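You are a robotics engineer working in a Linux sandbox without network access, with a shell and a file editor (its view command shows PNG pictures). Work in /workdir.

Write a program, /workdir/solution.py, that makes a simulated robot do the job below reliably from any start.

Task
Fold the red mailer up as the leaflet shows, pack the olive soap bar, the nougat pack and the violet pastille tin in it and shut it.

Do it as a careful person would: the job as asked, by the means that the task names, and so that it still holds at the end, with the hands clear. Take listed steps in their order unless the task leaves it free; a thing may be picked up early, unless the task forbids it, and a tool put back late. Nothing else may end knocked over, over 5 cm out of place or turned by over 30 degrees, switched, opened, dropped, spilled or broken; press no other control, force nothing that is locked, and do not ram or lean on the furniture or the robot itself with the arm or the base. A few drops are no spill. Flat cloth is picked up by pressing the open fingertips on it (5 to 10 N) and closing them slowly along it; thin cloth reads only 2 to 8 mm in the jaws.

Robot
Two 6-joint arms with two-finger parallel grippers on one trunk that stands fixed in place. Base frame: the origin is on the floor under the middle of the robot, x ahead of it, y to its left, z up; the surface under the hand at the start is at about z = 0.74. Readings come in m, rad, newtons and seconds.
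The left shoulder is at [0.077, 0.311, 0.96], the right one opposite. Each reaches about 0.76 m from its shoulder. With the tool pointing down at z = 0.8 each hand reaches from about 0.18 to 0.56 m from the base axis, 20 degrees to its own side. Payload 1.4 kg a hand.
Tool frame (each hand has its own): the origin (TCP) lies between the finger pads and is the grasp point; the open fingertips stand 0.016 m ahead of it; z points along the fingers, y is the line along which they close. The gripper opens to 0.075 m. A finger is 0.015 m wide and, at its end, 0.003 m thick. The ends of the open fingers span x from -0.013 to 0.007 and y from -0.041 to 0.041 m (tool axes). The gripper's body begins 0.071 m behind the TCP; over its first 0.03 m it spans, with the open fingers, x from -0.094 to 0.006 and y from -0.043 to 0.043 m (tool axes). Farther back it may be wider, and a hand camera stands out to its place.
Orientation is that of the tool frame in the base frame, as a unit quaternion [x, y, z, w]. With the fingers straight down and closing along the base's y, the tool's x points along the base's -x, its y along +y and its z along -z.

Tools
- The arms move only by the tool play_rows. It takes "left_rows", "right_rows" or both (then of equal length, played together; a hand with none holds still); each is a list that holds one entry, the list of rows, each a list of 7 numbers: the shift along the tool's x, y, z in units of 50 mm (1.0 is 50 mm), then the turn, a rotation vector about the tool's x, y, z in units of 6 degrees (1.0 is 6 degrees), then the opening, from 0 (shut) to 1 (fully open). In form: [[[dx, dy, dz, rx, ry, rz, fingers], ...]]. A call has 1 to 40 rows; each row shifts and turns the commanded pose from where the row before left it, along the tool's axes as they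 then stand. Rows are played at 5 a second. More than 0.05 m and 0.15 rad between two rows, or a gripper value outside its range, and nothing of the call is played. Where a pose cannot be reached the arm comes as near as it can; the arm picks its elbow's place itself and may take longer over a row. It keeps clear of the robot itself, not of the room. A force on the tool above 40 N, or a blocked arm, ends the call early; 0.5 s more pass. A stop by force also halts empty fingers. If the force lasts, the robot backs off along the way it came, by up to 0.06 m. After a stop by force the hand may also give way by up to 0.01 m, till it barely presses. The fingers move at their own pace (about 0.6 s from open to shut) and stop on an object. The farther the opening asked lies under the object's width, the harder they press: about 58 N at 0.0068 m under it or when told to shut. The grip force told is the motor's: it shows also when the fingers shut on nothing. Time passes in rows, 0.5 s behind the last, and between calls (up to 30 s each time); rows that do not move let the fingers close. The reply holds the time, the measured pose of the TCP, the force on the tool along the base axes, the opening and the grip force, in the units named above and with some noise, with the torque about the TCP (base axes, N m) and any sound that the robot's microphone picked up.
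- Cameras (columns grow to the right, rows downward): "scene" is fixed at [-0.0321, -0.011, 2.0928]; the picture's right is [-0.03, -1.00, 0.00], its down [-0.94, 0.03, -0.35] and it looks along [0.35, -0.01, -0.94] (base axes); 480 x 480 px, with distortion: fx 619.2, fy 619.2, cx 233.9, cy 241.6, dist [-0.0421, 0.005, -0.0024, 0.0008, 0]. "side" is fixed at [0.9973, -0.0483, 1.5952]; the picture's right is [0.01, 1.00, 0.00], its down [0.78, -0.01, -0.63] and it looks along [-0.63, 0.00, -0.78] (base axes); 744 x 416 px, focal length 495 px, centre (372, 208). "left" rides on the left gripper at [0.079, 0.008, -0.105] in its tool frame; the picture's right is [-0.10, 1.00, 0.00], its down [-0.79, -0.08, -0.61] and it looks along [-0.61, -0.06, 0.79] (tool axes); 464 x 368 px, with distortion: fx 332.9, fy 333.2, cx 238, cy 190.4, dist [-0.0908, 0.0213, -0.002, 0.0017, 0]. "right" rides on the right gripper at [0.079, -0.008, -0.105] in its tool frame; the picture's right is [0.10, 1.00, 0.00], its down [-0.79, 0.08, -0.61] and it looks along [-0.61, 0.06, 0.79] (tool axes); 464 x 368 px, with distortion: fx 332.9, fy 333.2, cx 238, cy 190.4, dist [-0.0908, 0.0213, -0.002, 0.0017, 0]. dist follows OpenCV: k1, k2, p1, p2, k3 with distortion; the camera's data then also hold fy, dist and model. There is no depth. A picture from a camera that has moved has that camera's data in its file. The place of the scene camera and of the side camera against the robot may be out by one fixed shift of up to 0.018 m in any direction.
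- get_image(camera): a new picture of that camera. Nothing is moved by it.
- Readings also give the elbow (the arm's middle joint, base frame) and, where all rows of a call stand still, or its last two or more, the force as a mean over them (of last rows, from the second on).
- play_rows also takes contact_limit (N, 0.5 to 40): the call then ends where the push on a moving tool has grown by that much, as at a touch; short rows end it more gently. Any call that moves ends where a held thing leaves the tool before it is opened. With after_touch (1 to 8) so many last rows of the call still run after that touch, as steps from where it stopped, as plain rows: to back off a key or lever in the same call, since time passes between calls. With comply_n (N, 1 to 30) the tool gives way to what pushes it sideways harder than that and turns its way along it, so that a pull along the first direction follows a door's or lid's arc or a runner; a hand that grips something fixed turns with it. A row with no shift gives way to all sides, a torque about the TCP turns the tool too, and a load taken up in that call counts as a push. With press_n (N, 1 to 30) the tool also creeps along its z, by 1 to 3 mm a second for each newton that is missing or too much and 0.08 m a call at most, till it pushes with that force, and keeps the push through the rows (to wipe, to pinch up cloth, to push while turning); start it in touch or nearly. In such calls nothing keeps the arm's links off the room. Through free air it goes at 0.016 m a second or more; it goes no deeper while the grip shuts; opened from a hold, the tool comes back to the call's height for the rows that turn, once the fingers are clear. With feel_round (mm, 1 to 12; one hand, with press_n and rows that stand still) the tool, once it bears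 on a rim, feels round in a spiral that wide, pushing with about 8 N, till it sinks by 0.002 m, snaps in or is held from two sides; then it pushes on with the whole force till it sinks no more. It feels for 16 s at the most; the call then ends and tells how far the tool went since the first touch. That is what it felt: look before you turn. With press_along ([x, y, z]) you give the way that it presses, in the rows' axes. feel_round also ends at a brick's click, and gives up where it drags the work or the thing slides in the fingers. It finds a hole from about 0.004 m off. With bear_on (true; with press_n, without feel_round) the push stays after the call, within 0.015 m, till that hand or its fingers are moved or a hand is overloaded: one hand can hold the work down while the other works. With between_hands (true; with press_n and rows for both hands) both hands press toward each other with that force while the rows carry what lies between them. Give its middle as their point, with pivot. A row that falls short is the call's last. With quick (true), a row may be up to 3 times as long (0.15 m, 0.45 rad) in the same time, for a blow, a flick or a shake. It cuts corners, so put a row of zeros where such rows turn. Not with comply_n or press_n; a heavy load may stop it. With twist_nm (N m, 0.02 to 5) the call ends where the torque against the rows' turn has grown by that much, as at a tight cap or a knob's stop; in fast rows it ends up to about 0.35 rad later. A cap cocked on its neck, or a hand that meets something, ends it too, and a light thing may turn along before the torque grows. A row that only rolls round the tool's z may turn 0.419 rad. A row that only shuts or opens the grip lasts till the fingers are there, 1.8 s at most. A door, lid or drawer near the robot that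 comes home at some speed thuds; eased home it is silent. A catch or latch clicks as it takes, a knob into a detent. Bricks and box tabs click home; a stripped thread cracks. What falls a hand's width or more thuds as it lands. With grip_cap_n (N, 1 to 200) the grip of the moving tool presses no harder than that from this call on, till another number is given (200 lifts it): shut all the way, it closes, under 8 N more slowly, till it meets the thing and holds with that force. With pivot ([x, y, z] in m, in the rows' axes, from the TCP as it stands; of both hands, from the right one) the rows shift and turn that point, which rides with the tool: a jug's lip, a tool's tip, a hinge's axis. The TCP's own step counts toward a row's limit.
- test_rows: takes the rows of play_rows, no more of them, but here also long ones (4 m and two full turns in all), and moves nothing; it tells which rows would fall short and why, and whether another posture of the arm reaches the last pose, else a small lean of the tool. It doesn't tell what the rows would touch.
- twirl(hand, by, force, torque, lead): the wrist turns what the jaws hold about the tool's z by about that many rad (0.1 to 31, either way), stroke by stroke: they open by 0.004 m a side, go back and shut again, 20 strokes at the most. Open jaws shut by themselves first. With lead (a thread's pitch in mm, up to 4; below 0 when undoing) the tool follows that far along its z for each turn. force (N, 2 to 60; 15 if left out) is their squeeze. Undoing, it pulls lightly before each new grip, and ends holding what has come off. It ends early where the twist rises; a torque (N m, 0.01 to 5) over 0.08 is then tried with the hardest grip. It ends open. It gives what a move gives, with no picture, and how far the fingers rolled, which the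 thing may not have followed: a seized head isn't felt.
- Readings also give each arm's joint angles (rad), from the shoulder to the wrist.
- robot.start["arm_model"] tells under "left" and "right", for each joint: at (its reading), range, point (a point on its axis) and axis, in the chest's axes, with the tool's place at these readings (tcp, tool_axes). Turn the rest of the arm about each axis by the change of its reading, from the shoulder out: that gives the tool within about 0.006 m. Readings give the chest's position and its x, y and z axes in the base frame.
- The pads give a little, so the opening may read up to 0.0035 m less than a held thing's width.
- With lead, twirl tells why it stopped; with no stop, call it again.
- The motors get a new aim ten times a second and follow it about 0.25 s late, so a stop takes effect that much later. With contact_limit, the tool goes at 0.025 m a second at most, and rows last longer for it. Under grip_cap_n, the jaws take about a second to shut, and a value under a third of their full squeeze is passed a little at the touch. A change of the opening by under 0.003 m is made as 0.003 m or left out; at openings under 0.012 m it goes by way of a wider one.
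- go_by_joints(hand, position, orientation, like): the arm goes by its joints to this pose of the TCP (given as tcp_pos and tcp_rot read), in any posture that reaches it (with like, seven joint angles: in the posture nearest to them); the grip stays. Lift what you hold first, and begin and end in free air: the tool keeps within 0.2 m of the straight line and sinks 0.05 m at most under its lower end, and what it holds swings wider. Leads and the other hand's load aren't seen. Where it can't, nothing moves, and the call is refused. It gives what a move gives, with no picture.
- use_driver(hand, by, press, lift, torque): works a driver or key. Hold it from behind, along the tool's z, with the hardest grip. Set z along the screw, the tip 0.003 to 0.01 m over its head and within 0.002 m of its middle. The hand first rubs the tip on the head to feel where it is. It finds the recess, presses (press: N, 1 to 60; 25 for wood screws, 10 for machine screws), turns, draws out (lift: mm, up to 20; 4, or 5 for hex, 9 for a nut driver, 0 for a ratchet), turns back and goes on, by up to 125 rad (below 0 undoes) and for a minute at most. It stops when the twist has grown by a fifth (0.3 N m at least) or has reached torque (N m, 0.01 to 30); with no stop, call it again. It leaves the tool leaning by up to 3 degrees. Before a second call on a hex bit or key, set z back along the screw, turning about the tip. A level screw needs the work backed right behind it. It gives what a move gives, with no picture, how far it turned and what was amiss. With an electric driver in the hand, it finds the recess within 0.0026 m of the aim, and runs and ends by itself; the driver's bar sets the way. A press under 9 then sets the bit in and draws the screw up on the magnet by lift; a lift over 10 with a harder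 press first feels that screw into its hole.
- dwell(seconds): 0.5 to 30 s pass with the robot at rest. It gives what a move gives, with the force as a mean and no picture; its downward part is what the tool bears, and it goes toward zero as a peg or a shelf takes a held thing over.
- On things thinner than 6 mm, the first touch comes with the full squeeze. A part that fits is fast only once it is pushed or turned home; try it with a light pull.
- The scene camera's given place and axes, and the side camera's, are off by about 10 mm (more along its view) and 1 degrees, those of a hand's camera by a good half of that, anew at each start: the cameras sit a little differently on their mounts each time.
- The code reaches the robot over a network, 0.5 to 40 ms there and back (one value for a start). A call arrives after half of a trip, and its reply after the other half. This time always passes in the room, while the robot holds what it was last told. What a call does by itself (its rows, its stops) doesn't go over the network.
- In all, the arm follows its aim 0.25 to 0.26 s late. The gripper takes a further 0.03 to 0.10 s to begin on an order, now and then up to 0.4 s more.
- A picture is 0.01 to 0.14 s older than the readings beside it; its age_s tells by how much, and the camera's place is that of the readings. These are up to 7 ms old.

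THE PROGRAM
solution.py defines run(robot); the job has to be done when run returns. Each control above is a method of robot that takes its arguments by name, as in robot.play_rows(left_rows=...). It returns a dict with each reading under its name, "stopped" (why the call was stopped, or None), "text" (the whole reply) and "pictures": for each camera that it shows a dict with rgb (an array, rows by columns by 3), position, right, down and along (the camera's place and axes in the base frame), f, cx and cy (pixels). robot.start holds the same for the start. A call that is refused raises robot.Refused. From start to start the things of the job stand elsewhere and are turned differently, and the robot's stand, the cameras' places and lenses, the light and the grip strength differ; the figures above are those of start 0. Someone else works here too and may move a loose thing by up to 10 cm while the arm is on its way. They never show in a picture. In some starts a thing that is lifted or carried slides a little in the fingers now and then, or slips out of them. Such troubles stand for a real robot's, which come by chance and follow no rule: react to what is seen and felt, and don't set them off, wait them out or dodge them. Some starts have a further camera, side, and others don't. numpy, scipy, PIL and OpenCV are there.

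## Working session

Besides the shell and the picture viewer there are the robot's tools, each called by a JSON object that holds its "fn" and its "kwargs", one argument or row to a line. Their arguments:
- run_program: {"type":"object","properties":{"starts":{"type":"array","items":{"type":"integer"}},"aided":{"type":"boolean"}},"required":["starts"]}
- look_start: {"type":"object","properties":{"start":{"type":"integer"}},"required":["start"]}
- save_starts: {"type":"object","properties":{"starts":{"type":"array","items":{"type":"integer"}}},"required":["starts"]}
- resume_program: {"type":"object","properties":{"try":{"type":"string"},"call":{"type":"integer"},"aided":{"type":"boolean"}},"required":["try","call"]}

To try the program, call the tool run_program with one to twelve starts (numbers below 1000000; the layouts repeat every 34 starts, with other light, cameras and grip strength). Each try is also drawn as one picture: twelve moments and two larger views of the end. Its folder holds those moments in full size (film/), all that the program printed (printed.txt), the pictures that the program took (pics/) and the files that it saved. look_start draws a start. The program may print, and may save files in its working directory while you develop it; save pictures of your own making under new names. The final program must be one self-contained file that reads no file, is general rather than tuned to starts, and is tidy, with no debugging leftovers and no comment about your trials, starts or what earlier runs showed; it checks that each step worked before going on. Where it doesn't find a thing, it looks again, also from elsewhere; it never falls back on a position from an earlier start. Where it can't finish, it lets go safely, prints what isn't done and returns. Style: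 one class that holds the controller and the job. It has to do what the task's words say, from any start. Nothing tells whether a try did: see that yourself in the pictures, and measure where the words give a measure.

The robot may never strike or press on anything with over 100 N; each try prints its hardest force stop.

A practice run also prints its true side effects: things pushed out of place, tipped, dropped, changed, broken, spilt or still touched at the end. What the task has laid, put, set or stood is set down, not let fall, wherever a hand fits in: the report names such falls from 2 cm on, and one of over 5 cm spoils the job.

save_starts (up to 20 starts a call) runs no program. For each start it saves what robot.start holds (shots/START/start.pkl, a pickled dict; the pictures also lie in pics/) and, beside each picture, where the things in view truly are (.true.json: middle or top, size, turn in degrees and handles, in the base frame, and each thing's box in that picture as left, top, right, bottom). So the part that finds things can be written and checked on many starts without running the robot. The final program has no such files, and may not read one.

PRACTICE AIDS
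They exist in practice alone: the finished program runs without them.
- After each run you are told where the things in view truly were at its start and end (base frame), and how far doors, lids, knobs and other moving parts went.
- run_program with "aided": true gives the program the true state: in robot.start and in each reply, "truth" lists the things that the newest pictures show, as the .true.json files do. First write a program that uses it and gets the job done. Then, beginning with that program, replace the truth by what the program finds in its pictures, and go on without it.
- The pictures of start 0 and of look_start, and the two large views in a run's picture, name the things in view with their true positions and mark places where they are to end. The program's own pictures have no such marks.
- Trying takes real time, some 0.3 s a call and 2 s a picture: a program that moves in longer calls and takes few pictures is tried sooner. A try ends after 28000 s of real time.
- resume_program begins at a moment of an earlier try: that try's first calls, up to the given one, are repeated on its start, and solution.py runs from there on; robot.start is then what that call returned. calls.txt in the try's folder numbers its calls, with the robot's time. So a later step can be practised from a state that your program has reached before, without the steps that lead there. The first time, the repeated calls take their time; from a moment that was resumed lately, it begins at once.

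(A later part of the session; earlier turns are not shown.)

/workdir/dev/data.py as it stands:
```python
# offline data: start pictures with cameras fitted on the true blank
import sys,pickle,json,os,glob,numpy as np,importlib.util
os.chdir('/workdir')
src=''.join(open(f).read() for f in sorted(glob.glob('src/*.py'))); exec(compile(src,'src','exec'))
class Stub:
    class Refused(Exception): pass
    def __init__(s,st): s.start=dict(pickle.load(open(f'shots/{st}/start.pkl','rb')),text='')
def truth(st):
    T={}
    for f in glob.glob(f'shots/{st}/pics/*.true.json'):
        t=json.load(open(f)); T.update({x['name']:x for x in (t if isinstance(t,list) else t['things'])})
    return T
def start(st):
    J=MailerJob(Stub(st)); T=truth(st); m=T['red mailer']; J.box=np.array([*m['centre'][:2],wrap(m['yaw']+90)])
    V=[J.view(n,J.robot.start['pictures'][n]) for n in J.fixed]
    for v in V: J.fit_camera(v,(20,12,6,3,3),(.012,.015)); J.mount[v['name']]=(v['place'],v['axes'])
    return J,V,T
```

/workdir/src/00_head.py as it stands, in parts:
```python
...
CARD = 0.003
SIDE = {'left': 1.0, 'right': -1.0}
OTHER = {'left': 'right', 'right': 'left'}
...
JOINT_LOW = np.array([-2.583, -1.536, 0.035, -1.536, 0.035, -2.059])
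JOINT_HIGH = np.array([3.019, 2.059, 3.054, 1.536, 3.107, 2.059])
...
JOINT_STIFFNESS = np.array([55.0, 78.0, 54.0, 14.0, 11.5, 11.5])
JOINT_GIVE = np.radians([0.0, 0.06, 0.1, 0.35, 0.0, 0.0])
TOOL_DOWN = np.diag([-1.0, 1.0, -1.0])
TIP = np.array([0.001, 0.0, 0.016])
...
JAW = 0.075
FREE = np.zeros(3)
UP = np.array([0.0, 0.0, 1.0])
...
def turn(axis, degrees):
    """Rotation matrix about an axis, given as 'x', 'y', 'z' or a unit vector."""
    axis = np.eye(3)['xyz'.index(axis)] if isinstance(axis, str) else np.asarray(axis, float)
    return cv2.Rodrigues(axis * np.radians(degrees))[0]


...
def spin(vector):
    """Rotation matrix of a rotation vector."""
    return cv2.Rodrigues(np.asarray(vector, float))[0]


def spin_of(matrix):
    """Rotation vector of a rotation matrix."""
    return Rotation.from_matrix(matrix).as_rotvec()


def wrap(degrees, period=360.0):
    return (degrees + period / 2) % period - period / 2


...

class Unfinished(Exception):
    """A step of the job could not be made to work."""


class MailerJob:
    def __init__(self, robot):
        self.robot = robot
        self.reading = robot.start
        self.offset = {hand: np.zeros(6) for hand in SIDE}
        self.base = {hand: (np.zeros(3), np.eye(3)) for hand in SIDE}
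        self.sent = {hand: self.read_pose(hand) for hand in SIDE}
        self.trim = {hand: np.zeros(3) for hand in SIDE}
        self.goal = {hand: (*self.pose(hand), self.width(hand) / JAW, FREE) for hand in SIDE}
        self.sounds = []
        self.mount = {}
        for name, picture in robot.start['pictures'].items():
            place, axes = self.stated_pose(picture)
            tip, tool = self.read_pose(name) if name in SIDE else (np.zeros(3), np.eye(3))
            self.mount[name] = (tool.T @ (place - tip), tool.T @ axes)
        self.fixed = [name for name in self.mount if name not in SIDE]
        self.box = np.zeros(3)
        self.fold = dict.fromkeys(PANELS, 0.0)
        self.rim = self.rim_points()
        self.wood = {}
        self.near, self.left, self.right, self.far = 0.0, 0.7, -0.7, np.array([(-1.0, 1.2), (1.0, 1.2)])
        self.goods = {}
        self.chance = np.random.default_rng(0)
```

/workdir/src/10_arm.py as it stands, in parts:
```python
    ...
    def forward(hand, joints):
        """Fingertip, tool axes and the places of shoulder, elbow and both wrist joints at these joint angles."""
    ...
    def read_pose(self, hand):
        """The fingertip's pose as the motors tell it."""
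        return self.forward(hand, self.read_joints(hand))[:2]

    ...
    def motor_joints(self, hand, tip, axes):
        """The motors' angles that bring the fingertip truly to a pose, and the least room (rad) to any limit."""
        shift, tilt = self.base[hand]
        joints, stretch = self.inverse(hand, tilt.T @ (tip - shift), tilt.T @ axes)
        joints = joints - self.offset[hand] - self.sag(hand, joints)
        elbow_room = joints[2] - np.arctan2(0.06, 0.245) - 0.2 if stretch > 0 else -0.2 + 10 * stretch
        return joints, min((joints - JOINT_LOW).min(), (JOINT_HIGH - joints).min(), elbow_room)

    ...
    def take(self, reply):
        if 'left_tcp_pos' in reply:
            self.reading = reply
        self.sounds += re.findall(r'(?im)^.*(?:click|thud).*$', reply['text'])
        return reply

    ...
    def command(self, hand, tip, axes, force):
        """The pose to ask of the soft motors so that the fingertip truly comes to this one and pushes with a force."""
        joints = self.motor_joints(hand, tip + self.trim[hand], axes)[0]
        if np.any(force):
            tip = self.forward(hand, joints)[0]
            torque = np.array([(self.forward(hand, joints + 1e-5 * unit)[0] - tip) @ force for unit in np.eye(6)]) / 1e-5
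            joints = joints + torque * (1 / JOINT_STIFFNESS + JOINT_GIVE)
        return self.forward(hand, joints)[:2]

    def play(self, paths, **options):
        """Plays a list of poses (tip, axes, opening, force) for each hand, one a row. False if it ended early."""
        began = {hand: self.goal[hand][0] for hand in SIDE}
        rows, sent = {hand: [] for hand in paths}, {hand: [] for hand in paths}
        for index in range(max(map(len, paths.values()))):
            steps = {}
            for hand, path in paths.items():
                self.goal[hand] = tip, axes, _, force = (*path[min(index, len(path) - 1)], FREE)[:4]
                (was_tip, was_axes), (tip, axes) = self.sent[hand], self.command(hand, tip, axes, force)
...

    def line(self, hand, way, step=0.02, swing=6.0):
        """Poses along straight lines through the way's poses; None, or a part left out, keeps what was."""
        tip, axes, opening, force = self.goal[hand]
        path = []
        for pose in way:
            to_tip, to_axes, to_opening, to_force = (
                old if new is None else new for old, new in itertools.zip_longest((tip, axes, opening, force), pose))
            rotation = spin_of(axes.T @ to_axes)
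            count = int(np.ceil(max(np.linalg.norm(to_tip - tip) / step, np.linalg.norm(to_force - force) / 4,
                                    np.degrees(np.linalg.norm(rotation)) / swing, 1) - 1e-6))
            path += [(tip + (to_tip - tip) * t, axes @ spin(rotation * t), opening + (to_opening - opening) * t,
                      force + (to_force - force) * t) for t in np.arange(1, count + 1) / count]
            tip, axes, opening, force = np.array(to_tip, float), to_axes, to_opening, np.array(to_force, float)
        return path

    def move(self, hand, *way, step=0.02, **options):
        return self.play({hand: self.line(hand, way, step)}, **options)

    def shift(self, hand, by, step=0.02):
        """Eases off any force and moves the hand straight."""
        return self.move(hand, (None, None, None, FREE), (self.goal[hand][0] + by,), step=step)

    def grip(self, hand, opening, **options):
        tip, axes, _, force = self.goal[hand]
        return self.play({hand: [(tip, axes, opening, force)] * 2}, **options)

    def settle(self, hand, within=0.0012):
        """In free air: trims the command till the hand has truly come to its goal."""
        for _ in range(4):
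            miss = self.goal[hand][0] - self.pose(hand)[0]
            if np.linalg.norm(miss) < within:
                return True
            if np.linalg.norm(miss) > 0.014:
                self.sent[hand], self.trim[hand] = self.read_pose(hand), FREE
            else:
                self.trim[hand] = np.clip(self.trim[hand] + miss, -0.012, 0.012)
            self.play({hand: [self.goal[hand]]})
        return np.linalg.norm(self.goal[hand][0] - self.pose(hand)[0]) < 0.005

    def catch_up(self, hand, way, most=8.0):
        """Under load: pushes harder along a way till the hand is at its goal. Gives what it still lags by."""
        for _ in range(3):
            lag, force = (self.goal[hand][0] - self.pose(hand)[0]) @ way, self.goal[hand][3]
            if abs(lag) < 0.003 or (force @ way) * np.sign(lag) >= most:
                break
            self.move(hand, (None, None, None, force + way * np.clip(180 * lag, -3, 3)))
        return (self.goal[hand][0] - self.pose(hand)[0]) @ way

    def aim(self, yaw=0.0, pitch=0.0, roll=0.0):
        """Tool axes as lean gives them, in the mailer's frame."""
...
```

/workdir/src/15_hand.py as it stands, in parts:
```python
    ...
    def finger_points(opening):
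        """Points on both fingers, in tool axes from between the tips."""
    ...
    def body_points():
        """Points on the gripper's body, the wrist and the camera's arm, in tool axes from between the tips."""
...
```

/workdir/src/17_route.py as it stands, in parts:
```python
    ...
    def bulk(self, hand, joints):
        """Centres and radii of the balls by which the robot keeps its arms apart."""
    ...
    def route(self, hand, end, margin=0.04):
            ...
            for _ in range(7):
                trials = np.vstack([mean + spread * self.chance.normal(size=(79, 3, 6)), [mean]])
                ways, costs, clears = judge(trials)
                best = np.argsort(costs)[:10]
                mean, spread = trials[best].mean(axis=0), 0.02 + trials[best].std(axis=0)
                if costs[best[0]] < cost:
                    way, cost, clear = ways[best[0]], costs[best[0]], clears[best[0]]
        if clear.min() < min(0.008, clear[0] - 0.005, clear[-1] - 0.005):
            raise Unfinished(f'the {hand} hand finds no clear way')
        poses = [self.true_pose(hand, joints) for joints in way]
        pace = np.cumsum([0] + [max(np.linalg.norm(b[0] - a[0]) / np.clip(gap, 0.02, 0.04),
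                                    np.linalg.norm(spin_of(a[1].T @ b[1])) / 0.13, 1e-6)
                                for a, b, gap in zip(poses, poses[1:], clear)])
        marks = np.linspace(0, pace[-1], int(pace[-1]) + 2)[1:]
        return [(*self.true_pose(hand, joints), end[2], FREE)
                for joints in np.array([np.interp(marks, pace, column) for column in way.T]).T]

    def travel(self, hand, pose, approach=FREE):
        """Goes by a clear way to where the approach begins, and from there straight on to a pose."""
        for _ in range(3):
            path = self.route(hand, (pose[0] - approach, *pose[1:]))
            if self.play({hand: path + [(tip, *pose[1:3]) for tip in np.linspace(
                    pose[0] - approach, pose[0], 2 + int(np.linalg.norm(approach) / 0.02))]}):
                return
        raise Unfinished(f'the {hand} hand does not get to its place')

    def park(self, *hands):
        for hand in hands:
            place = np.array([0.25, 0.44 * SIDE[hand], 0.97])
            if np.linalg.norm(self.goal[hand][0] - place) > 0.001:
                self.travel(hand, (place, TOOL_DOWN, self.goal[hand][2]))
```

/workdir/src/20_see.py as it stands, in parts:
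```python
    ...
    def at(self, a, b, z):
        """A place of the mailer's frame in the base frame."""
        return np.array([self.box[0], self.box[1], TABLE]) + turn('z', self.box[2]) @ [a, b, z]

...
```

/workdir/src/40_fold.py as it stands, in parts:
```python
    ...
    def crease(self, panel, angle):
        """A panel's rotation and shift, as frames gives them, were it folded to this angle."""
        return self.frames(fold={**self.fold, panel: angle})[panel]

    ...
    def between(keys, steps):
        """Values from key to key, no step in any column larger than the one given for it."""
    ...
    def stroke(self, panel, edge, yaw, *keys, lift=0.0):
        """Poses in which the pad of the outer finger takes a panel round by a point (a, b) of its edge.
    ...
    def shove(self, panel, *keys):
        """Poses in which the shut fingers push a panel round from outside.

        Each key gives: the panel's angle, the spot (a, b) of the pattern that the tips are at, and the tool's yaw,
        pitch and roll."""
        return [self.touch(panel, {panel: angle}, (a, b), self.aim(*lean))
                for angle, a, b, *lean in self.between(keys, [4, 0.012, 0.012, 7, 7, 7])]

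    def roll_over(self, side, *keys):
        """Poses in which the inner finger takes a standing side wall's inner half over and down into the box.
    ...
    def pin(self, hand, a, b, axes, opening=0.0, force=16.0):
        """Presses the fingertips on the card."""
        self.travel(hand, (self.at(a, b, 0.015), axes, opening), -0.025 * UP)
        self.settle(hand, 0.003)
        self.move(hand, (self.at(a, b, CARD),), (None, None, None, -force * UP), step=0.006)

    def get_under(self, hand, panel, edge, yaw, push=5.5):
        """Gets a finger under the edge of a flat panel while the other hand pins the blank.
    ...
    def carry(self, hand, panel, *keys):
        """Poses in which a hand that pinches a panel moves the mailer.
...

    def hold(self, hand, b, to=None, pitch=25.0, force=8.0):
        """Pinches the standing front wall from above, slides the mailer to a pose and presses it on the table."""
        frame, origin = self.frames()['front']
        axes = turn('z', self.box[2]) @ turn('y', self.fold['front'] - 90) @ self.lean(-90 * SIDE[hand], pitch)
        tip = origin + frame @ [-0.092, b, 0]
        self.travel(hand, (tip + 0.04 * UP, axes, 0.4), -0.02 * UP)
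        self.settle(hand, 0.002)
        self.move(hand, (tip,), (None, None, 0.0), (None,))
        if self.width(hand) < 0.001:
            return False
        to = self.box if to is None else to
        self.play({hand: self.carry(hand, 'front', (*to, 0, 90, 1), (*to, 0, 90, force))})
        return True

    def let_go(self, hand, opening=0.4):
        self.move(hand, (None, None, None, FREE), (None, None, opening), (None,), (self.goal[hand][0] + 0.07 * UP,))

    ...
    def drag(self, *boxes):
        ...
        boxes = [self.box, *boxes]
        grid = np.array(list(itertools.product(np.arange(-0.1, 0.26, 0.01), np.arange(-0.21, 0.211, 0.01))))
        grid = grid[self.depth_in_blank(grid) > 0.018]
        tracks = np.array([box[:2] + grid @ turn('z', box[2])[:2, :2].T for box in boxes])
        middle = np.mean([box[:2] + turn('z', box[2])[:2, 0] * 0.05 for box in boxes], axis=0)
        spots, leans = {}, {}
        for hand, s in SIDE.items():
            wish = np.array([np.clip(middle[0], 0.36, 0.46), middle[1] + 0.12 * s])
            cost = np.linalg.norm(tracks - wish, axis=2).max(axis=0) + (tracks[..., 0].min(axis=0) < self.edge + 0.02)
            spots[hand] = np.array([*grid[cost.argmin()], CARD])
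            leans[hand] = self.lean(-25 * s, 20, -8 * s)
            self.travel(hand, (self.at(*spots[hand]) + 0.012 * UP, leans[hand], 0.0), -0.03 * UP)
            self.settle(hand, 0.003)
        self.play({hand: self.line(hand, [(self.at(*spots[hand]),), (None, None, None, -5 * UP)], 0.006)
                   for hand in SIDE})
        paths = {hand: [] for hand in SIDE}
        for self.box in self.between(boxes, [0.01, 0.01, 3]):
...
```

```bash
cd /workdir; cp -r src tmp/src_before_job; python3 - <<'E'
s=open('src/00_head.py').read()
s=s.replace('''class Unfinished(Exception):
    """A step of the job could not be made to work."""
''','''class Hindered(Exception):
    """One attempt at a step went wrong."""


class Unfinished(Exception):
    """A step of the job could not be made to work."""
''')
s=s.replace("        self.sounds = []\n","        self.clicks = 0\n        self.load = None\n")
open('src/00_head.py','w').write(s)
s=open('src/10_arm.py').read()
s=s.replace("""        self.sounds += re.findall(r'(?im)^.*(?:click|thud).*$', reply['text'])
""","""        self.clicks += str(reply.get('heard')).count('click')
""")
s=s.replace("""        return self.forward(hand, joints)[:2]

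    def play""","""        return self.forward(hand, np.clip(joints, JOINT_LOW + 0.005, JOINT_HIGH - 0.005))[:2]

    def play""")
i=s.index("    def play(self"); j=s.index("    def line(self")
s=s[:i]+'''    def rows(self, paths):
        """For paths of equal length: each hand's rows, the pose that each row asks for, and the pose that it serves."""
        rows, asked, served = {hand: [] for hand in paths}, {hand: [self.sent[hand]] for hand in paths}, []
        for index, poses in enumerate(zip(*paths.values())):
            steps = []
            for hand, (tip, axes, opening, force) in zip(paths, poses):
                (was_tip, was_axes), (tip, axes) = asked[hand][-1], self.command(hand, tip, axes, force)
                centre = was_tip - was_axes @ TIP
                steps.append((hand, was_axes, centre, was_axes.T @ (tip - axes @ TIP - centre),
                              spin_of(was_axes.T @ axes), float(np.clip(opening, 0, 1))))
            parts = 1 + int(max(max(np.linalg.norm(step[3]) / 0.048, np.linalg.norm(step[4]) / 0.145) for step in steps))
            served += [index] * parts
            for (hand, axes, centre, shift, rotation, opening), part in itertools.product(steps, range(parts)):
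                rows[hand].append([*(spin(-rotation * part / parts) @ shift / parts / 0.05).tolist(),
                                   *(np.degrees(rotation) / parts / 6).tolist(), opening])
                turned = axes @ spin(rotation * (part + 1) / parts)
                asked[hand].append((centre + axes @ shift * (part + 1) / parts + turned @ TIP, turned))
        return rows, asked, served

    def play(self, paths, lives=4, **options):
        """Plays a list of poses (tip, axes, opening, force) for each hand, one a row.

        It goes on after a row that falls short, and where only card has slid from the jaws."""
        length = max(map(len, paths.values()))
        paths = {hand: [(*pose, FREE)[:4] for pose in path + path[-1:] * (length - len(path))]
                 for hand, path in paths.items()}
        rows, asked, served = self.rows(paths)
        for first in range(0, len(served), 40):
            reply = self.take(self.robot.play_rows(**{f'{hand}_rows': [rows[hand][first:first + 40]] for hand in rows},
                                                   **options))
            early = reply['stopped'] or ''.join(re.findall(r'out of reach.*', reply['text']))
            row = re.search(r'row (\\d+)', early)
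            done = min(first + (int(row[1]) if row else 40), len(served))
            for hand in paths:
                self.sent[hand], self.goal[hand] = asked[hand][done], paths[hand][served[done - 1]]
            if not early:
                continue
            rest = {hand: path[served[done - 1] + 1:] for hand, path in paths.items()}
            if reply['stopped']:
                self.sent = {hand: self.read_pose(hand) for hand in SIDE}
                rest = {hand: [self.goal[hand], *rest.get(hand, [])] for hand in SIDE}
            if not lives or reply['stopped'] and (self.load or 'left the tool' not in early):
                self.sent = {hand: self.read_pose(hand) for hand in SIDE}
                self.goal = {hand: (*self.pose(hand), self.goal[hand][2], FREE) for hand in SIDE}
                raise Hindered(early)
            if all(rest.values()):
                self.play(rest, lives - 1, **options)
            return

'''+s[j:]
s=s.replace("        return self.play({hand: self.line(hand, way, step)}, **options)","        self.play({hand: self.line(hand, way, step)}, **options)")
s=s.replace("        return self.move(hand, (None, None, None, FREE)","        self.move(hand, (None, None, None, FREE)")
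s=s.replace("        return self.play({hand: [(tip, axes, opening, force)] * 2}, **options)","        self.play({hand: [(tip, axes, opening, force)] * 2}, **options)")
s=s.replace("""            if np.linalg.norm(miss) < within:
                return True""","""            if np.linalg.norm(miss) < within:
                return""")
s=s.replace("""        return np.linalg.norm(self.goal[hand][0] - self.pose(hand)[0]) < 0.005
""","""        if np.linalg.norm(self.goal[hand][0] - self.pose(hand)[0]) > 0.008:
            raise Hindered(f'the {hand} hand does not get to its place')
""")
s=s.replace('''        """Under load: pushes harder along a way till the hand is at its goal. Gives what it still lags by."""''','''        """Under load: pushes harder along a way till the hand is at its goal."""''')
s=s.replace("""        return (self.goal[hand][0] - self.pose(hand)[0]) @ way

    def aim""","""
    def aim""")
open('src/10_arm.py','w').write(s)
s=open('src/17_route.py').read()
i=s.index("    def travel(self"); j=s.index("    def park(self")
s=s[:i]+'''    def travel(self, hand, pose, approach=FREE):
        """Goes by a clear way to where the approach begins, and from there straight on to a pose."""
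        tips = np.linspace(pose[0] - approach, pose[0], 2 + int(np.linalg.norm(approach) / 0.02))
        self.play({hand: self.route(hand, (tips[0], *pose[1:])) + [(tip, *pose[1:3]) for tip in tips]})

'''+s[j:]
s=s.replace("raise Unfinished(f'the {hand} hand finds no clear way')","raise Hindered(f'the {hand} hand finds no clear way')")
open('src/17_route.py','w').write(s)
s=open('src/40_fold.py').read()
i=s.index("    def hold(self"); j=s.index("    def let_go(self")
s=s[:i]+'''    def pinch(self, hand, b, pitch):
        """Pinches the standing front wall from above."""
        frame, origin = self.frames()['front']
        axes = turn('z', self.box[2]) @ turn('y', self.fold['front'] - 90) @ self.lean(-90 * SIDE[hand], pitch)
        tip = origin + frame @ [-0.092, b, 0]
        self.travel(hand, (tip + 0.04 * UP, axes, 0.4), -0.02 * UP)
        self.settle(hand, 0.002)
        self.move(hand, (tip,), (None, None, 0.0), (None,))
        if not 0.001 < self.width(hand) < 0.008:
            raise Hindered('the front wall is not in the jaws')

    def hold(self, hand, to, b=0.045, pitch=36.0, force=13.0):
        """Takes the mailer by its front wall, b toward the hand's side, slides it to a pose and presses it down."""
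        self.pinch(hand, SIDE[hand] * b, pitch)
        self.play({hand: self.carry(hand, 'front', (*to, 0, 90, 1), (*to, 0, 90, force))})
        self.track()

'''+s[j:]
s=s.replace("self.edge + 0.02","self.near + 0.02")
open('src/40_fold.py','w').write(s)
E
cat > src/50_steps.py <<'E'

    # ------------------------------------------------------------------ the walls

    def raise_front(self):
        """Tilts the floor up against the pinned back wall, which starts the back crease, then pinches the front wall,
        lays the floor down again by it and bends it well over, since card springs back."""
        edge = (-0.1172, 0.03)
        self.pin('right', 0.097, 0.0, self.aim(90, 22, 40))
        under = self.get_under('left', 'floor', edge, 90)
        keys = [under, (22, 0.006, 2, 0.45, 0, 38, 42), (45, 0.018, 0, 0.45, 0, 38, 45), (92, 0.02, 0, 0.45, 0, 38, 28)]
        self.play({'left': self.stroke('floor', edge, 90, *keys, lift=1.5),
                   'right': self.line('right', [(None, None, None, -16 * UP)])})
        self.catch_up('left', self.crease('floor', 92)[0][:, 2])
        self.wait(7)
        self.play({'left': self.stroke('floor', edge, 90, keys[-1], (64, 0.02, 0, 0.3, 0, 38, 26))})
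        self.grip('left', 0.0)
        if self.width('left') < 0.001:
            raise Hindered('the front edge slid off the finger')
        self.fold.update(floor=64, back=64)
        self.shift('right', 0.02 * UP - 0.07 * self.goal['right'][1][:, 2])
        self.park('right')
        self.fold['back'] = 53
        here, (x, y, heading) = self.box, self.station('overbend')
        self.play({'left': self.carry('left', 'front', (*here, 5, 59, 0), (*here, 0, 70, 3), (*here, 0, 90, 2),
                                      (x, y, heading, 0, 90, 1), (x, y, heading, 0, 100, 3), (x, y, heading, 0, 147, 4))})
        self.wait(8)
        self.play({'left': self.carry('left', 'front', (x, y, heading, 0, 86, 1), (x, y, -75, 0, 86, 1))})
        self.fold['back'] = 42
        self.let_go('left')
        self.park('left')
        self.track('front', 'back')

    def raise_back(self):
        """Pins the left side panel, and pushes the lid from behind till the back wall is bent well over."""
        self.slide('right', self.station('back'))
        self.pin('left', 0.0, 0.196, self.aim(0, 15), 0.55)
        start = min(self.fold['back'] - 7, 80)
        keys = [(start, 0.208, -0.16, 10, 0, 62), (start, 0.208, -0.085, 10, 0, 62), (90, 0.208, -0.06, 10, 0, 58),
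                (120, 0.18, -0.05, 10, 0, 48), (151, 0.135, -0.04, 10, 0, 35)]
        self.travel('right', self.shove('back', keys[0])[0])
        self.settle('right', 0.003)
        self.play({'right': self.shove('back', *keys)})
        self.catch_up('right', self.crease('back', 151)[0][:, 2])
        self.wait(9)
        self.play({'right': self.shove('back', keys[4], keys[3], (86, 0.208, -0.07, 10, 0, 54),
                                       (80, 0.208, -0.19, 10, 0, 54))})
        self.fold['back'] = 85
        self.park('right')
        self.shift('left', 0.08 * UP)
        self.park('left')
        self.track('back')

    def fold_in(self, side, part):
        """Pushes an ear or a wing round from outside and well into the box, and keeps it there a while."""
        s, panel = SIDE[side], f'{side} {part}'
        a, first, end, yaws, force = {'back ear': (0.074, -35, 146, (16, 36), 0), 'front ear': (-0.074, -35, 140, (12, 17), 0),
                                      'wing': (0.175, -25, 156, (16, 38), 6)}[part]
        reach = 0.124 if part == 'wing' else 0.127
        keys = [(angle, a, s * b, s * yaw, 0, -62 * s) for angle, b, yaw in
                [(first, reach + 0.005, 0), (33, 0.13, 0), (90, reach, yaws[0]), (end, reach, yaws[1])]]
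        path, across = self.shove(panel, *keys[:2]), self.crease(panel, 10)[0][:, 2]
        self.travel(side, path[0], 0.05 * path[0][1][:, 2])
        self.settle(side, 0.002)
        pushes = np.interp(np.arange(len(path)), [4, len(path) - 1], [0, force])
        self.play({side: [(*pose, push * across) for pose, push in zip(path, pushes)]})
        for more in (3, 6):
            if force and (self.goal[side][0] - self.pose(side)[0]) @ across > 0:
                self.move(side, (None, None, None, (force + more) * across))
        path = self.shove(panel, *keys[1:])
        self.play({side: [(*pose, force / 3 * self.crease(panel, angle)[0][:, 2])
                          for pose, angle in zip(path, np.linspace(33, end, len(path)))]})
        if not force:
            self.catch_up(side, self.crease(panel, end)[0][:, 2], 5)
        self.wait(8)
        if force:
            self.play({side: self.shove(panel, keys[3], (80, *keys[2][1:]))})
        self.fold[panel] = 85
        self.shift(side, -0.09 * self.goal[side][1][:, 2])

    def fold_ears(self, side):
        self.hold(OTHER[side], self.station(f'{side} ears'), -0.02, 25, 8)
        for part in ('back ear', 'front ear'):
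            if self.fold[f'{side} {part}'] < 65:
                self.fold_in(side, part)
        self.let_go(OTHER[side])
        self.park(OTHER[side])
        self.inspect(side, f'{side} back ear', f'{side} front ear')

    def lift_side(self, side):
        """Gets under a flat side panel and lifts it upright once, so that it stays raised."""
        panel, edge = f'{side} outer', (0.008, SIDE[side] * 0.2238)
        under = self.get_under(side, panel, edge, 0)
        upright = (92, 0.018, 0, 0.45, 0, 33, 15)
        self.play({side: self.stroke(panel, edge, 0, under, (25, 0.006, 2, 0.45, 0, 35, 40),
                                     (50, 0.016, 0, 0.45, 0, 34, 38), upright, lift=1.5)})
        self.wait(4)
        self.play({side: self.stroke(panel, edge, 0, upright, (50, 0.016, 0, 0.45, 0, 33, 40),
                                     (50, -0.02, 0, 0.45, 0, 33, 40))})
        self.fold[panel] = 49
        self.track(panel)
        if self.fold[panel] < 25:
            raise Hindered(f'the {side} side panel slid off the finger')

    def nudge_back(self, side):
        """Sets the back wall quite upright, so that its ear doesn't stand in the way of the side wall's top."""
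        s = SIDE[side]
        keys = [(angle, 0.185, 0.11 * s, -10 * s, 0, -62 * s) for angle in (self.fold['back'] - 9, 96, 74)]
        path = self.shove('back', *keys)
        self.travel(side, path[0], 0.04 * path[0][1][:, 2])
        self.play({side: path})
        self.fold['back'] = 85
        self.shift(side, -0.06 * path[0][1][:, 2])

    def clasp(self, side, lean, depth, gap=None):
        """The pose of shut jaws round a rolled side wall, leaning into the box, with the tips so far below its top."""
        s, tilt = SIDE[side], np.radians(lean)
        axes = self.aim(0, 33, s * lean)
        gap = gap or 0.0097 * np.cos(tilt) + depth * np.sin(tilt)
        return self.at(0.01, s * (0.0948 + depth * np.sin(tilt)), 0.0645 - depth) - gap / 2 * s * axes[:, 1], axes, 0.0, FREE

    def roll_side(self, side):
        """Stands a side panel up, rolls its inner half over the ears and works its tabs into the floor's slots."""
        s, panel = SIDE[side], f'{side} outer'
        self.hold(OTHER[side], self.station(f'{side} wall'))
        if self.fold[panel] < 25:
            self.lift_side(side)
        if self.fold['back'] < 84:
            self.nudge_back(side)
        path = self.shove(panel, (self.fold[panel] - 14, 0, 0.2 * s, 0, 33, -52 * s), (60, 0, 0.197 * s, 0, 33, -42 * s),
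                          (90, 0, 0.197 * s, 0, 33, -20 * s))
        self.travel(side, path[0], 0.04 * path[0][1][:, 2])
        clicks = self.clicks
        self.play({side: path + self.roll_over(
            side, (0, 0.034, 0, 20, 2), (30, 0.034, 0.5, 20, 3.5), (60, 0.034, 0.76, 18, 3), (90, 0.036, 0.7, 10, 3),
            (120, 0.042, 0.68, -4, 3), (150, 0.05, 0.58, -14, 2))})
        self.fold.update({panel: 90, f'{side} top': 90, f'{side} inner': 90})
        self.move(side, (*self.clasp(side, 14, 0.034, 0.04)[:2], 0.58), step=0.008)
        self.seat_tabs(side)
        self.let_go(OTHER[side])
        self.park(OTHER[side])
        self.press_top(side, 0.0885)
        self.park(side)
        self.latched[side] = self.clicks > clicks
        self.track(panel, f'{side} top', f'{side} inner')

    def seat_tabs(self, side):
        """Squeezes the rolled wall, rights the jaws so that the tabs come over their slots, and lets them drop in."""
        self.play({side: [self.clasp(side, 14, 0.036, 0.03)] * 3}, grip_cap_n=45)
        self.move(side, self.clasp(side, 14, 0.038), self.clasp(side, 0, 0.038), self.clasp(side, 3, 0.038), step=0.003)
        self.grip(side, (self.width(side) + 0.004) / JAW)
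        self.grip(side, 0.0)
        self.move(side, self.clasp(side, 14, 0.038), step=0.003)
        self.grip(side, (self.width(side) + 0.004) / JAW)
        self.grip(side, 0.6, grip_cap_n=200)
        self.let_go(side, 0.8)

    def press_top(self, side, b):
        self.move(side, (self.at(0, SIDE[side] * b, 0.082), self.aim(0, 33), 0.0))
        self.track(hand=side)
        self.move(side, (self.at(0, SIDE[side] * b, 0.076),))
        self.settle(side)
        self.move(side, (self.at(0, SIDE[side] * b, 0.069),), (None, None, None, -16 * UP), (None,), step=0.005)
        self.shift(side, 0.05 * UP)

    # ------------------------------------------------------------------ the lid

    def fold_wing(self, side):
        self.hold(OTHER[side], self.station(f'{side} wing'))
        self.fold_in(side, 'wing')
        self.let_go(OTHER[side])
        self.park(OTHER[side], side)
        self.track(f'{side} wing', 'lid')

    def on_flap(self, hand, *keys):
        """Poses in which the pad of the upper finger bears on the tuck flap from outside.

        Each key gives: the flap's angle, how far the lid gives way, the tool's angle from upright, the tips'
        distance from the crease, the gap of the jaws, and the pushes down and toward the back."""
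        s, back, path = SIDE[hand], turn('z', self.box[2])[:, 0], []
        for flap, lid, lean, reach, gap, down, push in self.between(keys, [5, 5, 5, 0.008, 0.008, 2, 2]):
            frame, origin = self.frames(fold={**self.fold, 'flap': flap, 'lid': self.fold['lid'] + lid})['flap']
            axes = self.aim(-90 * s, 36, s * lean)
            clear = (0.058 - reach) * np.sin(np.radians(max(lean - flap - lid, 0)))
            path.append((origin + frame @ [0.2216 + reach, 0.015 * s, -0.002] + s * (clear - gap / 2) * axes[:, 1],
                         axes, gap / JAW, push * back - down * UP))
        return path

    def fold_flap(self, hand):
        """Pinches the tuck flap and breaks its crease, then presses its end down till it is bent well over."""
        self.slide(OTHER[hand], self.station('lid'))
        start = self.fold['flap']
        if start < 30:
            path = []
            for flap, back, down in self.between([(start, 0, 0), (start, 0, 7), (start + 20, 2.5, 7), (50, 1.5, 6),
                                                  (78, 0.5, 4), (42, 0, 0)], [5, 1, 3.5]):
                frame, origin = self.crease('flap', flap)
                path.append((origin + frame @ [0.2336, 0.015 * SIDE[hand], 0],
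                             frame @ turn('y', 90) @ self.lean(-90 * SIDE[hand], 36), 0.0,
                             back * turn('z', self.box[2])[:, 0] - down * UP))
            self.travel(hand, (*path[0][:2], 0.5), 0.07 * path[0][1][:, 2])
            self.settle(hand, 0.002)
            self.grip(hand, 0.0)
            if self.width(hand) < 0.001:
                raise Hindered('the tuck flap is not in the jaws')
            self.play({hand: path[:-8]})
            self.wait(3)
            self.play({hand: path[-8:] + self.on_flap(hand, *[(36, 0, 42, 0.012, 0.014, 0, 0)] * 3,
                                                      (36, 0, 42, 0.052, 0.014, 0, 0))})
            start = 42
        else:
            pose = self.on_flap(hand, (start - 8, 0, min(start, 70), 0.052, 0.025, 0, 0))[0]
            self.travel(hand, pose, 0.03 * pose[1][:, 2])
            self.settle(hand, 0.002)
        keys = [(start - 6, 0, min(start, 70), 0.052, 0.014, 0, 0), (start - 2, 1, min(start + 20, 76), 0.052, 0.02, 1.5, 0.5),
                (max(start, 66), 3, 76, 0.053, 0.02, 4, 0.5), (90, 5, 72, 0.052, 0.02, 4, 0.5),
                (110, 3, 68, 0.048, 0.02, 3.5, 1), (132, 1, 66, 0.046, 0.02, 3, 1.5)]
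        self.play({hand: self.on_flap(hand, *keys)})
        self.wait(8)
        self.play({hand: self.on_flap(hand, keys[-1], (100, 1, 66, 0.046, 0.02, 0, 0), (64, 0, 66, 0.048, 0.02, 0, 0),
                                      (64, 0, 66, 0.085, 0.02, 0, 0))})
        self.fold['flap'] = 78
        self.park(hand)
        self.track('flap', 'lid')

    def astride(self, hand, *keys):
        """Poses in which the jaws stand astride the corner between lid and tuck flap.

        Each key gives: the angles of lid and flap, the tool's angle from upright, the front finger's distance from the
        flap's crease, and the pushes toward the lid's crease and round it."""
        s, path = SIDE[hand], []
        for lid, flap, lean, reach, down, push in self.between(keys, [4, 5, 5, 0.005, 2, 2]):
            frames = self.frames(fold={**self.fold, 'lid': lid, 'flap': flap})
            axes, (frame, origin) = self.aim(-90 * s, 36, s * lean), frames['lid']
            front = frames['flap'][1] + frames['flap'][0] @ [0.2216 + reach, 0.012 * s, -0.002]
            gap = ((front - origin) @ frame[:, 2] + 0.002) / -(s * axes[:, 1] @ frame[:, 2])
            gap = min(gap + 0.0006 * max(115 - flap, 0), 0.056)
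            path.append((front + gap / 2 * s * axes[:, 1], axes, gap / JAW, frame @ [-down, 0, push]))
        return path

    def shut_lid(self, hand):
        """Keeps the tuck flap bent between the jaws while they lower the lid, lets it go inside and presses the lid home."""
        s, lid = SIDE[hand], self.fold['lid']
        keys = [(lid + 2, self.fold['flap'], 2, 0.046, 0, 0), (lid + 5, 95, 2, 0.046, 2.5, 0), (lid + 3, 112, 2, 0.042, 2.5, 0),
                (lid + 2, 124, 2, 0.036, 2.5, 0), (lid + 6, 124, 2, 0.036, 3, 2.5), (max(lid + 10, 20), 123, 5, 0.036, 2.5, 3.5),
                (40, 122, 15, 0.035, 2, 3.5), (56, 121, 27, 0.034, 2, 3.5), (70, 120, 35, 0.032, 1.5, 3.5)]
        tip, axes, opening, _ = self.astride(hand, keys[0])[0]
        self.travel(hand, (tip + 0.012 * UP, axes, opening), -0.01 * UP)
        self.settle(hand, 0.002)
        self.play({hand: self.line(hand, [(tip,)], 0.008) + self.astride(hand, *keys)})
        self.catch_up(hand, self.crease('lid', 70)[0][:, 2], 7)
        path, push = [], np.linalg.norm(self.goal[hand][3])
        for lid, gap, lean, push in self.between([(70, 0.037, 35, push), (74, 0.045, 14, push), (78, 0.065, 5, push),
                                                  (90, 0.07, 0, 9)], [4, 0.008, 5, 2]):
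            axes, (frame, origin) = self.aim(-90 * s, 36, s * lean), self.crease('lid', lid)
            path.append((origin + frame @ [0.1896, 0.012 * s, -CARD / 2] - gap / 2 * s * axes[:, 1], axes, gap / JAW,
                         push * frame[:, 2]))
        self.play({hand: path})
        self.wait(10)
        self.fold.update(lid=90, flap=90)
        self.shift(hand, 0.06 * UP)
        self.park(hand)
        self.wait(5)
        self.track('lid', 'flap')

    def slide(self, hand, to):
        """Brings the mailer to a pose by its front wall, unless it is about there."""
        if np.linalg.norm(to[:2] - self.box[:2]) > 0.012 or abs(wrap(to[2] - self.box[2])) > 5:
            self.pinch(hand, SIDE[hand] * 0.045, 10)
            self.play({hand: self.carry(hand, 'front', (*to, 0, self.fold['front'], 1))})
            self.let_go(hand)
            self.park(hand)
            self.track()
E
cat > dev/reach.py <<'E'
# records each step's poses once, then maps joint room / platform / arm clearance over box poses
exec(open('/workdir/dev/data.py').read())
class Rec(MailerJob):
    def __init__(s,box,fold):
        super().__init__(Stub(6)); s.box=np.array(box,float); s.fold.update(fold); s.rec=[]; s.latched={}
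        s.goal={h:(np.array([.25,.44*SIDE[h],.97]),TOOL_DOWN,1.,FREE) for h in SIDE}; s.on={h:False for h in SIDE}
    def pose(s,h): return s.goal[h][:2] if hasattr(s,'goal') else s.read_pose(h)
    def width(s,h): return max(s.goal[h][2]*JAW,.0025) if hasattr(s,'goal') else JAW
    def route(s,h,end): return []
    def park(s,*hs):
        for h in hs: s.on[h]=False
    def play(s,paths,**o):
        n=max(map(len,paths.values()))
        for i in range(n):
            for h,p in paths.items(): s.goal[h]=(*p[min(i,len(p)-1)],FREE)[:4]; s.on[h]=True
            if i%4==0 or i==n-1: s.rec.append({h:s.goal[h] for h in SIDE if s.on[h]})
    def wait(s,t): pass
    def settle(s,*a,**k): pass
    def track(s,*a,**k): pass
    def inspect(s,*a,**k): pass
    def station(s,n): return s.box.copy()
def study(f,fold,boxes,nominal):
    J=Rec(nominal,fold); f(J); out=[]; shell=np.vstack([J.finger_points(.5)[::13],J.body_points()[::2]])
    for b in boxes:
        Rz=turn('z',b[2]-nominal[2]); worst=(9,''); cache={}
        for r in J.rec:
            B={}
            for h,g in r.items():
                if id(g) not in cache:
                    tip=Rz@(g[0]-[*nominal[:2],0])+[*b[:2],0]; R=Rz@g[1]; q,room=J.motor_joints(h,tip,R); qc=q
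                    if np.any(g[3]):
                        t0=J.forward(h,q)[0]; qc=q+((J.forward(h,q+1e-5*np.eye(6))[0]-t0)@(Rz@g[3]))/1e-5*(1/JOINT_STIFFNESS+JOINT_GIVE)
                    lim=np.minimum(qc-JOINT_LOW,JOINT_HIGH-qc); room=min(room,lim.min()); worst=min(worst,(room,h[0]+(str(lim.argmin()+1) if lim.min()<=room+.03 else 'f')))
                    p,A,ch=J.forward(h,q); P=shell@A.T+p; d=lambda P:np.linalg.norm(np.maximum(np.abs(P-[0,0,.845])-[.16,.43,.027],0),axis=-1).min()
                    worst=min(worst,((min(d(P),d(ch[2:])-.05)-.008)*5,h[0]+'P')); cache[id(g)]=J.bulk(h,qc)
                B[h]=cache[id(g)]
            if len(B)==2: worst=min(worst,(((np.linalg.norm(B['left'][0][:,None]-B['right'][0],axis=-1)-B['left'][1][:,None]-B['right'][1]).min()-.005)*5,'AA'))
        out.append(worst)
    return out
def table(name,f,fold,Hs,xs=(.34,.37,.40,.43,.46),ys=(.08,.04,0,-.04,-.08,-.12)):
    print(name,'  y=',ys)
    for x in xs:
        line='%.2f'%x
        for H in Hs: line+=' |H%d '%H+' '.join('%3.0f%s'%(min(v*100,99),n if v<.05 else '  ') for v,n in study(f,fold,[(x,y,H) for y in ys],(.4,0,Hs[0])))
        print(line)
W={'front':86,'back':82}; E4={f'{s} {e} ear':85 for s in SIDE for e in ('front','back')}; S={f'{s} {e}':90 for s in SIDE for e in ('outer','top','inner')}; WG={'left wing':88,'right wing':88}
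if __name__=='__main__':
    table('back',lambda J:J.raise_back(),{'front':86,'back':42},(-20,-35,-50))
    table('left ears',lambda J:J.fold_ears('left'),W,(-12,0,12))
    table('left wall',lambda J:J.roll_side('left'),{**W,**E4,'back':89},(-12,0,12))
    table('right wall',lambda J:J.roll_side('right'),{**W,**E4,'back':75},(-12,0,12))
    table('left wing',lambda J:J.fold_wing('left'),{**W,**E4,**S,'back':90},(-12,0,12))
    table('flap',lambda J:(J.fold_flap('left'),J.shut_lid('left')),{**W,**E4,**S,**WG,'back':90},(-12,0,12))
E
time python3 dev/reach.py
```

```text
back   y= (0.08, 0.04, 0, -0.04, -0.08, -0.12)
0.34 |H-20  17    17    17    17    17    12   |H-35   7     7     7     7     7     7   |H-50   4rP   4rP   4rP   3rP   3rP   3rP
0.37 |H-20  31    31    31    31    27     2r4 |H-35  20    20    20    20    20    20   |H-50  15    15    15    14    14   -23lf
0.40 |H-20  46    46    45    41    15   -25r4 |H-35  34    34    34    34    34    34   |H-50  26    26    28    12   -29lf -48lf
0.43 |H-20  48    46    45    22   -28rf -50rf |H-35  49    49    49    46    25   -23lf |H-50  19     0lf -27lf -40lf -55lf -73lf
0.46 |H-20  24    14   -22rf -36rf -55rf -76rf |H-35  42    35    22   -11lf -33lf -49lf |H-50 -39lf -46lf -55lf -67lf -82lf -99lf
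left ears   y= (0.08, 0.04, 0, -0.04, -0.08, -0.12)
0.34 |H-12 -10l4  -1lP  -1lP  -1lP  -1lP  -1lP |H0  -4lP  -4lP  -4lP  -4lP  -4lP  -4lP |H12  -8lP -10lP -16lP -19lP -20lP -20lP
0.37 |H-12 -38lf -28lf  -5lf  14    14    14   |H0  -4lP  -4lP  -4lP  -4lP  -4lP  -4lP |H12  -4lP  -4lP  -7lP -10lP -10lP  -9lP
0.40 |H-12 -67lf -57lf -49lf -42lf -37lf -35lf |H0   6     6     6     6     6     6   |H12  -4lP  -4lP  -4lP  -4lP  -4lP  -4lP
0.43 |H-12 -97lf -87lf -79lf -72lf -68lf -66lf |H0 -26lf  13    13    13    12    12   |H12  -4lP  -4lP  -4lP  -4lP  -4lP  -4lP
0.46 |H-12 -126lf -116lf -109lf -103lf -99lf -97lf |H0 -54lf -39lf -26lf   6    12    11   |H12   9     9     9     9     9     9  
left wall   y= (0.08, 0.04, 0, -0.04, -0.08, -0.12)
0.34 |H-12  -7AA  -6AA  -6AA  -6AA  -6AA  -5AA |H0  -7AA  -6AA  -6AA  -6AA  -5AA  -5AA |H12  -6AA  -6AA -10l3 -13l3 -10l3  -5AA
0.37 |H-12  -7AA  -6AA  -6AA  -6AA  -6AA  -5AA |H0  -6AA  -6AA  -6AA  -6AA  -5AA  -5AA |H12  -6AA  -6AA  -6AA  -5AA  -5AA  -5AA
0.40 |H-12  -6AA  -6AA  -6AA  -6AA  -5AA  -8l4 |H0  -6AA  -6AA  -6AA  -6AA  -5AA  -5AA |H12  -6AA  -6AA  -6AA  -5AA  -5AA  -5AA
0.43 |H-12  -6AA  -6AA  -6AA -21lf -32lf -46lf |H0  -6AA  -6AA  -6AA  -5AA  -5AA  -5AA |H12  -6AA  -6AA  -6AA  -5AA  -5AA  -4AA
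0.46 |H-12 -34lf -37lf -42lf -50lf -61lf -74lf |H0  -6AA  -6AA  -6AA  -5AA  -5AA -22lf |H12  -6AA  -6AA  -5AA  -5AA  -5AA  -4AA
right wall   y= (0.08, 0.04, 0, -0.04, -0.08, -0.12)
0.34 |H-12 -10r3 -13r3 -10r3  -6AA  -6AA  -7AA |H0  -5AA  -6AA  -6AA -10r4 -28r4 -49r4 |H12 -48rf -48rf -49rf -58r4 -65r4 -71r4
0.37 |H-12  -5AA  -5AA  -6AA  -6AA  -6AA -12r4 |H0  -5AA  -6AA -10r4 -34r4 -54r4 -62r4 |H12 -78rf -78rf -79rf -83rf -89rf -97rf
0.40 |H-12  -5AA  -5AA  -6AA  -6AA  -6AA -26r4 |H0 -25rf -30rf -38rf -47rf -57rf -70rf |H12 -108rf -108rf -110rf -113rf -119rf -126rf
0.43 |H-12  -5AA  -5AA  -6AA  -6AA -21r4 -45r4 |H0 -56rf -60rf -67rf -76rf -86rf -98rf |H12 -139rf -138rf -140rf -143rf -148rf -155rf
0.46 |H-12  -5AA  -5AA  -5AA -28rf -43rf -60rf |H0 -86rf -91rf -97rf -105rf -115rf -127rf |H12 -169rf -168rf -170rf -172rf -178rf -185rf
left wing   y= (0.08, 0.04, 0, -0.04, -0.08, -0.12)
0.34 |H-12 -30l4 -12l4   5    23    25    25   |H0  14    27    27    27    27    28   |H12  18    18    18    18    18    19  
0.37 |H-12 -52l4 -42l4 -19l4   3l4  21    32   |H0   7    27    40    40    40    41   |H12  28    28    28    29    29    29  
0.40 |H-12 -64lf -55lf -46lf -40lf -35lf -33lf |H0  -5l4  17    38    44    45    43   |H12  41    42    42    42    41    40  
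0.43 |H-12 -93lf -84lf -76lf -70lf -65lf -63lf |H0 -33l4   0l4  25    44    45    43   |H12  42    44    45    44    42    41  
0.46 |H-12 -122lf -113lf -106lf -100lf -96lf -94lf |H0 -52lf -37lf -24lf  12    27    34   |H12  35    44    45    44    43    41  
flap   y= (0.08, 0.04, 0, -0.04, -0.08, -0.12)
0.34 |H-12  -8l3   3l3  14    14    14    14   |H0  -4l3   8    10    11    11    11   |H12   6     8     8     8     9     9  
0.37 |H-12   2l3  11    18    18    14   -27lf |H0   4l3  13    16    16    16    16   |H12  10    13    13    13    14    14  
0.40 |H-12  -0l4   3l4   3l4  -6l4 -33lf -50lf |H0  12    19    22    24    25     4lf |H12  15    20    20    20    21    21  
0.43 |H-12 -23l4 -25l4 -32lf -43lf -57lf -73lf |H0  15    20    21    19   -22lf -38lf |H12  20    25    27    28    30    23  
0.46 |H-12 -44lf -49lf -57lf -68lf -81lf -96lf |H0  -1l4   0l4 -23lf -33lf -46lf -62lf |H12  26    31    32    34    11   -31lf
real	0m17.444s
user	0m17.289s
sys	0m0.120s
```

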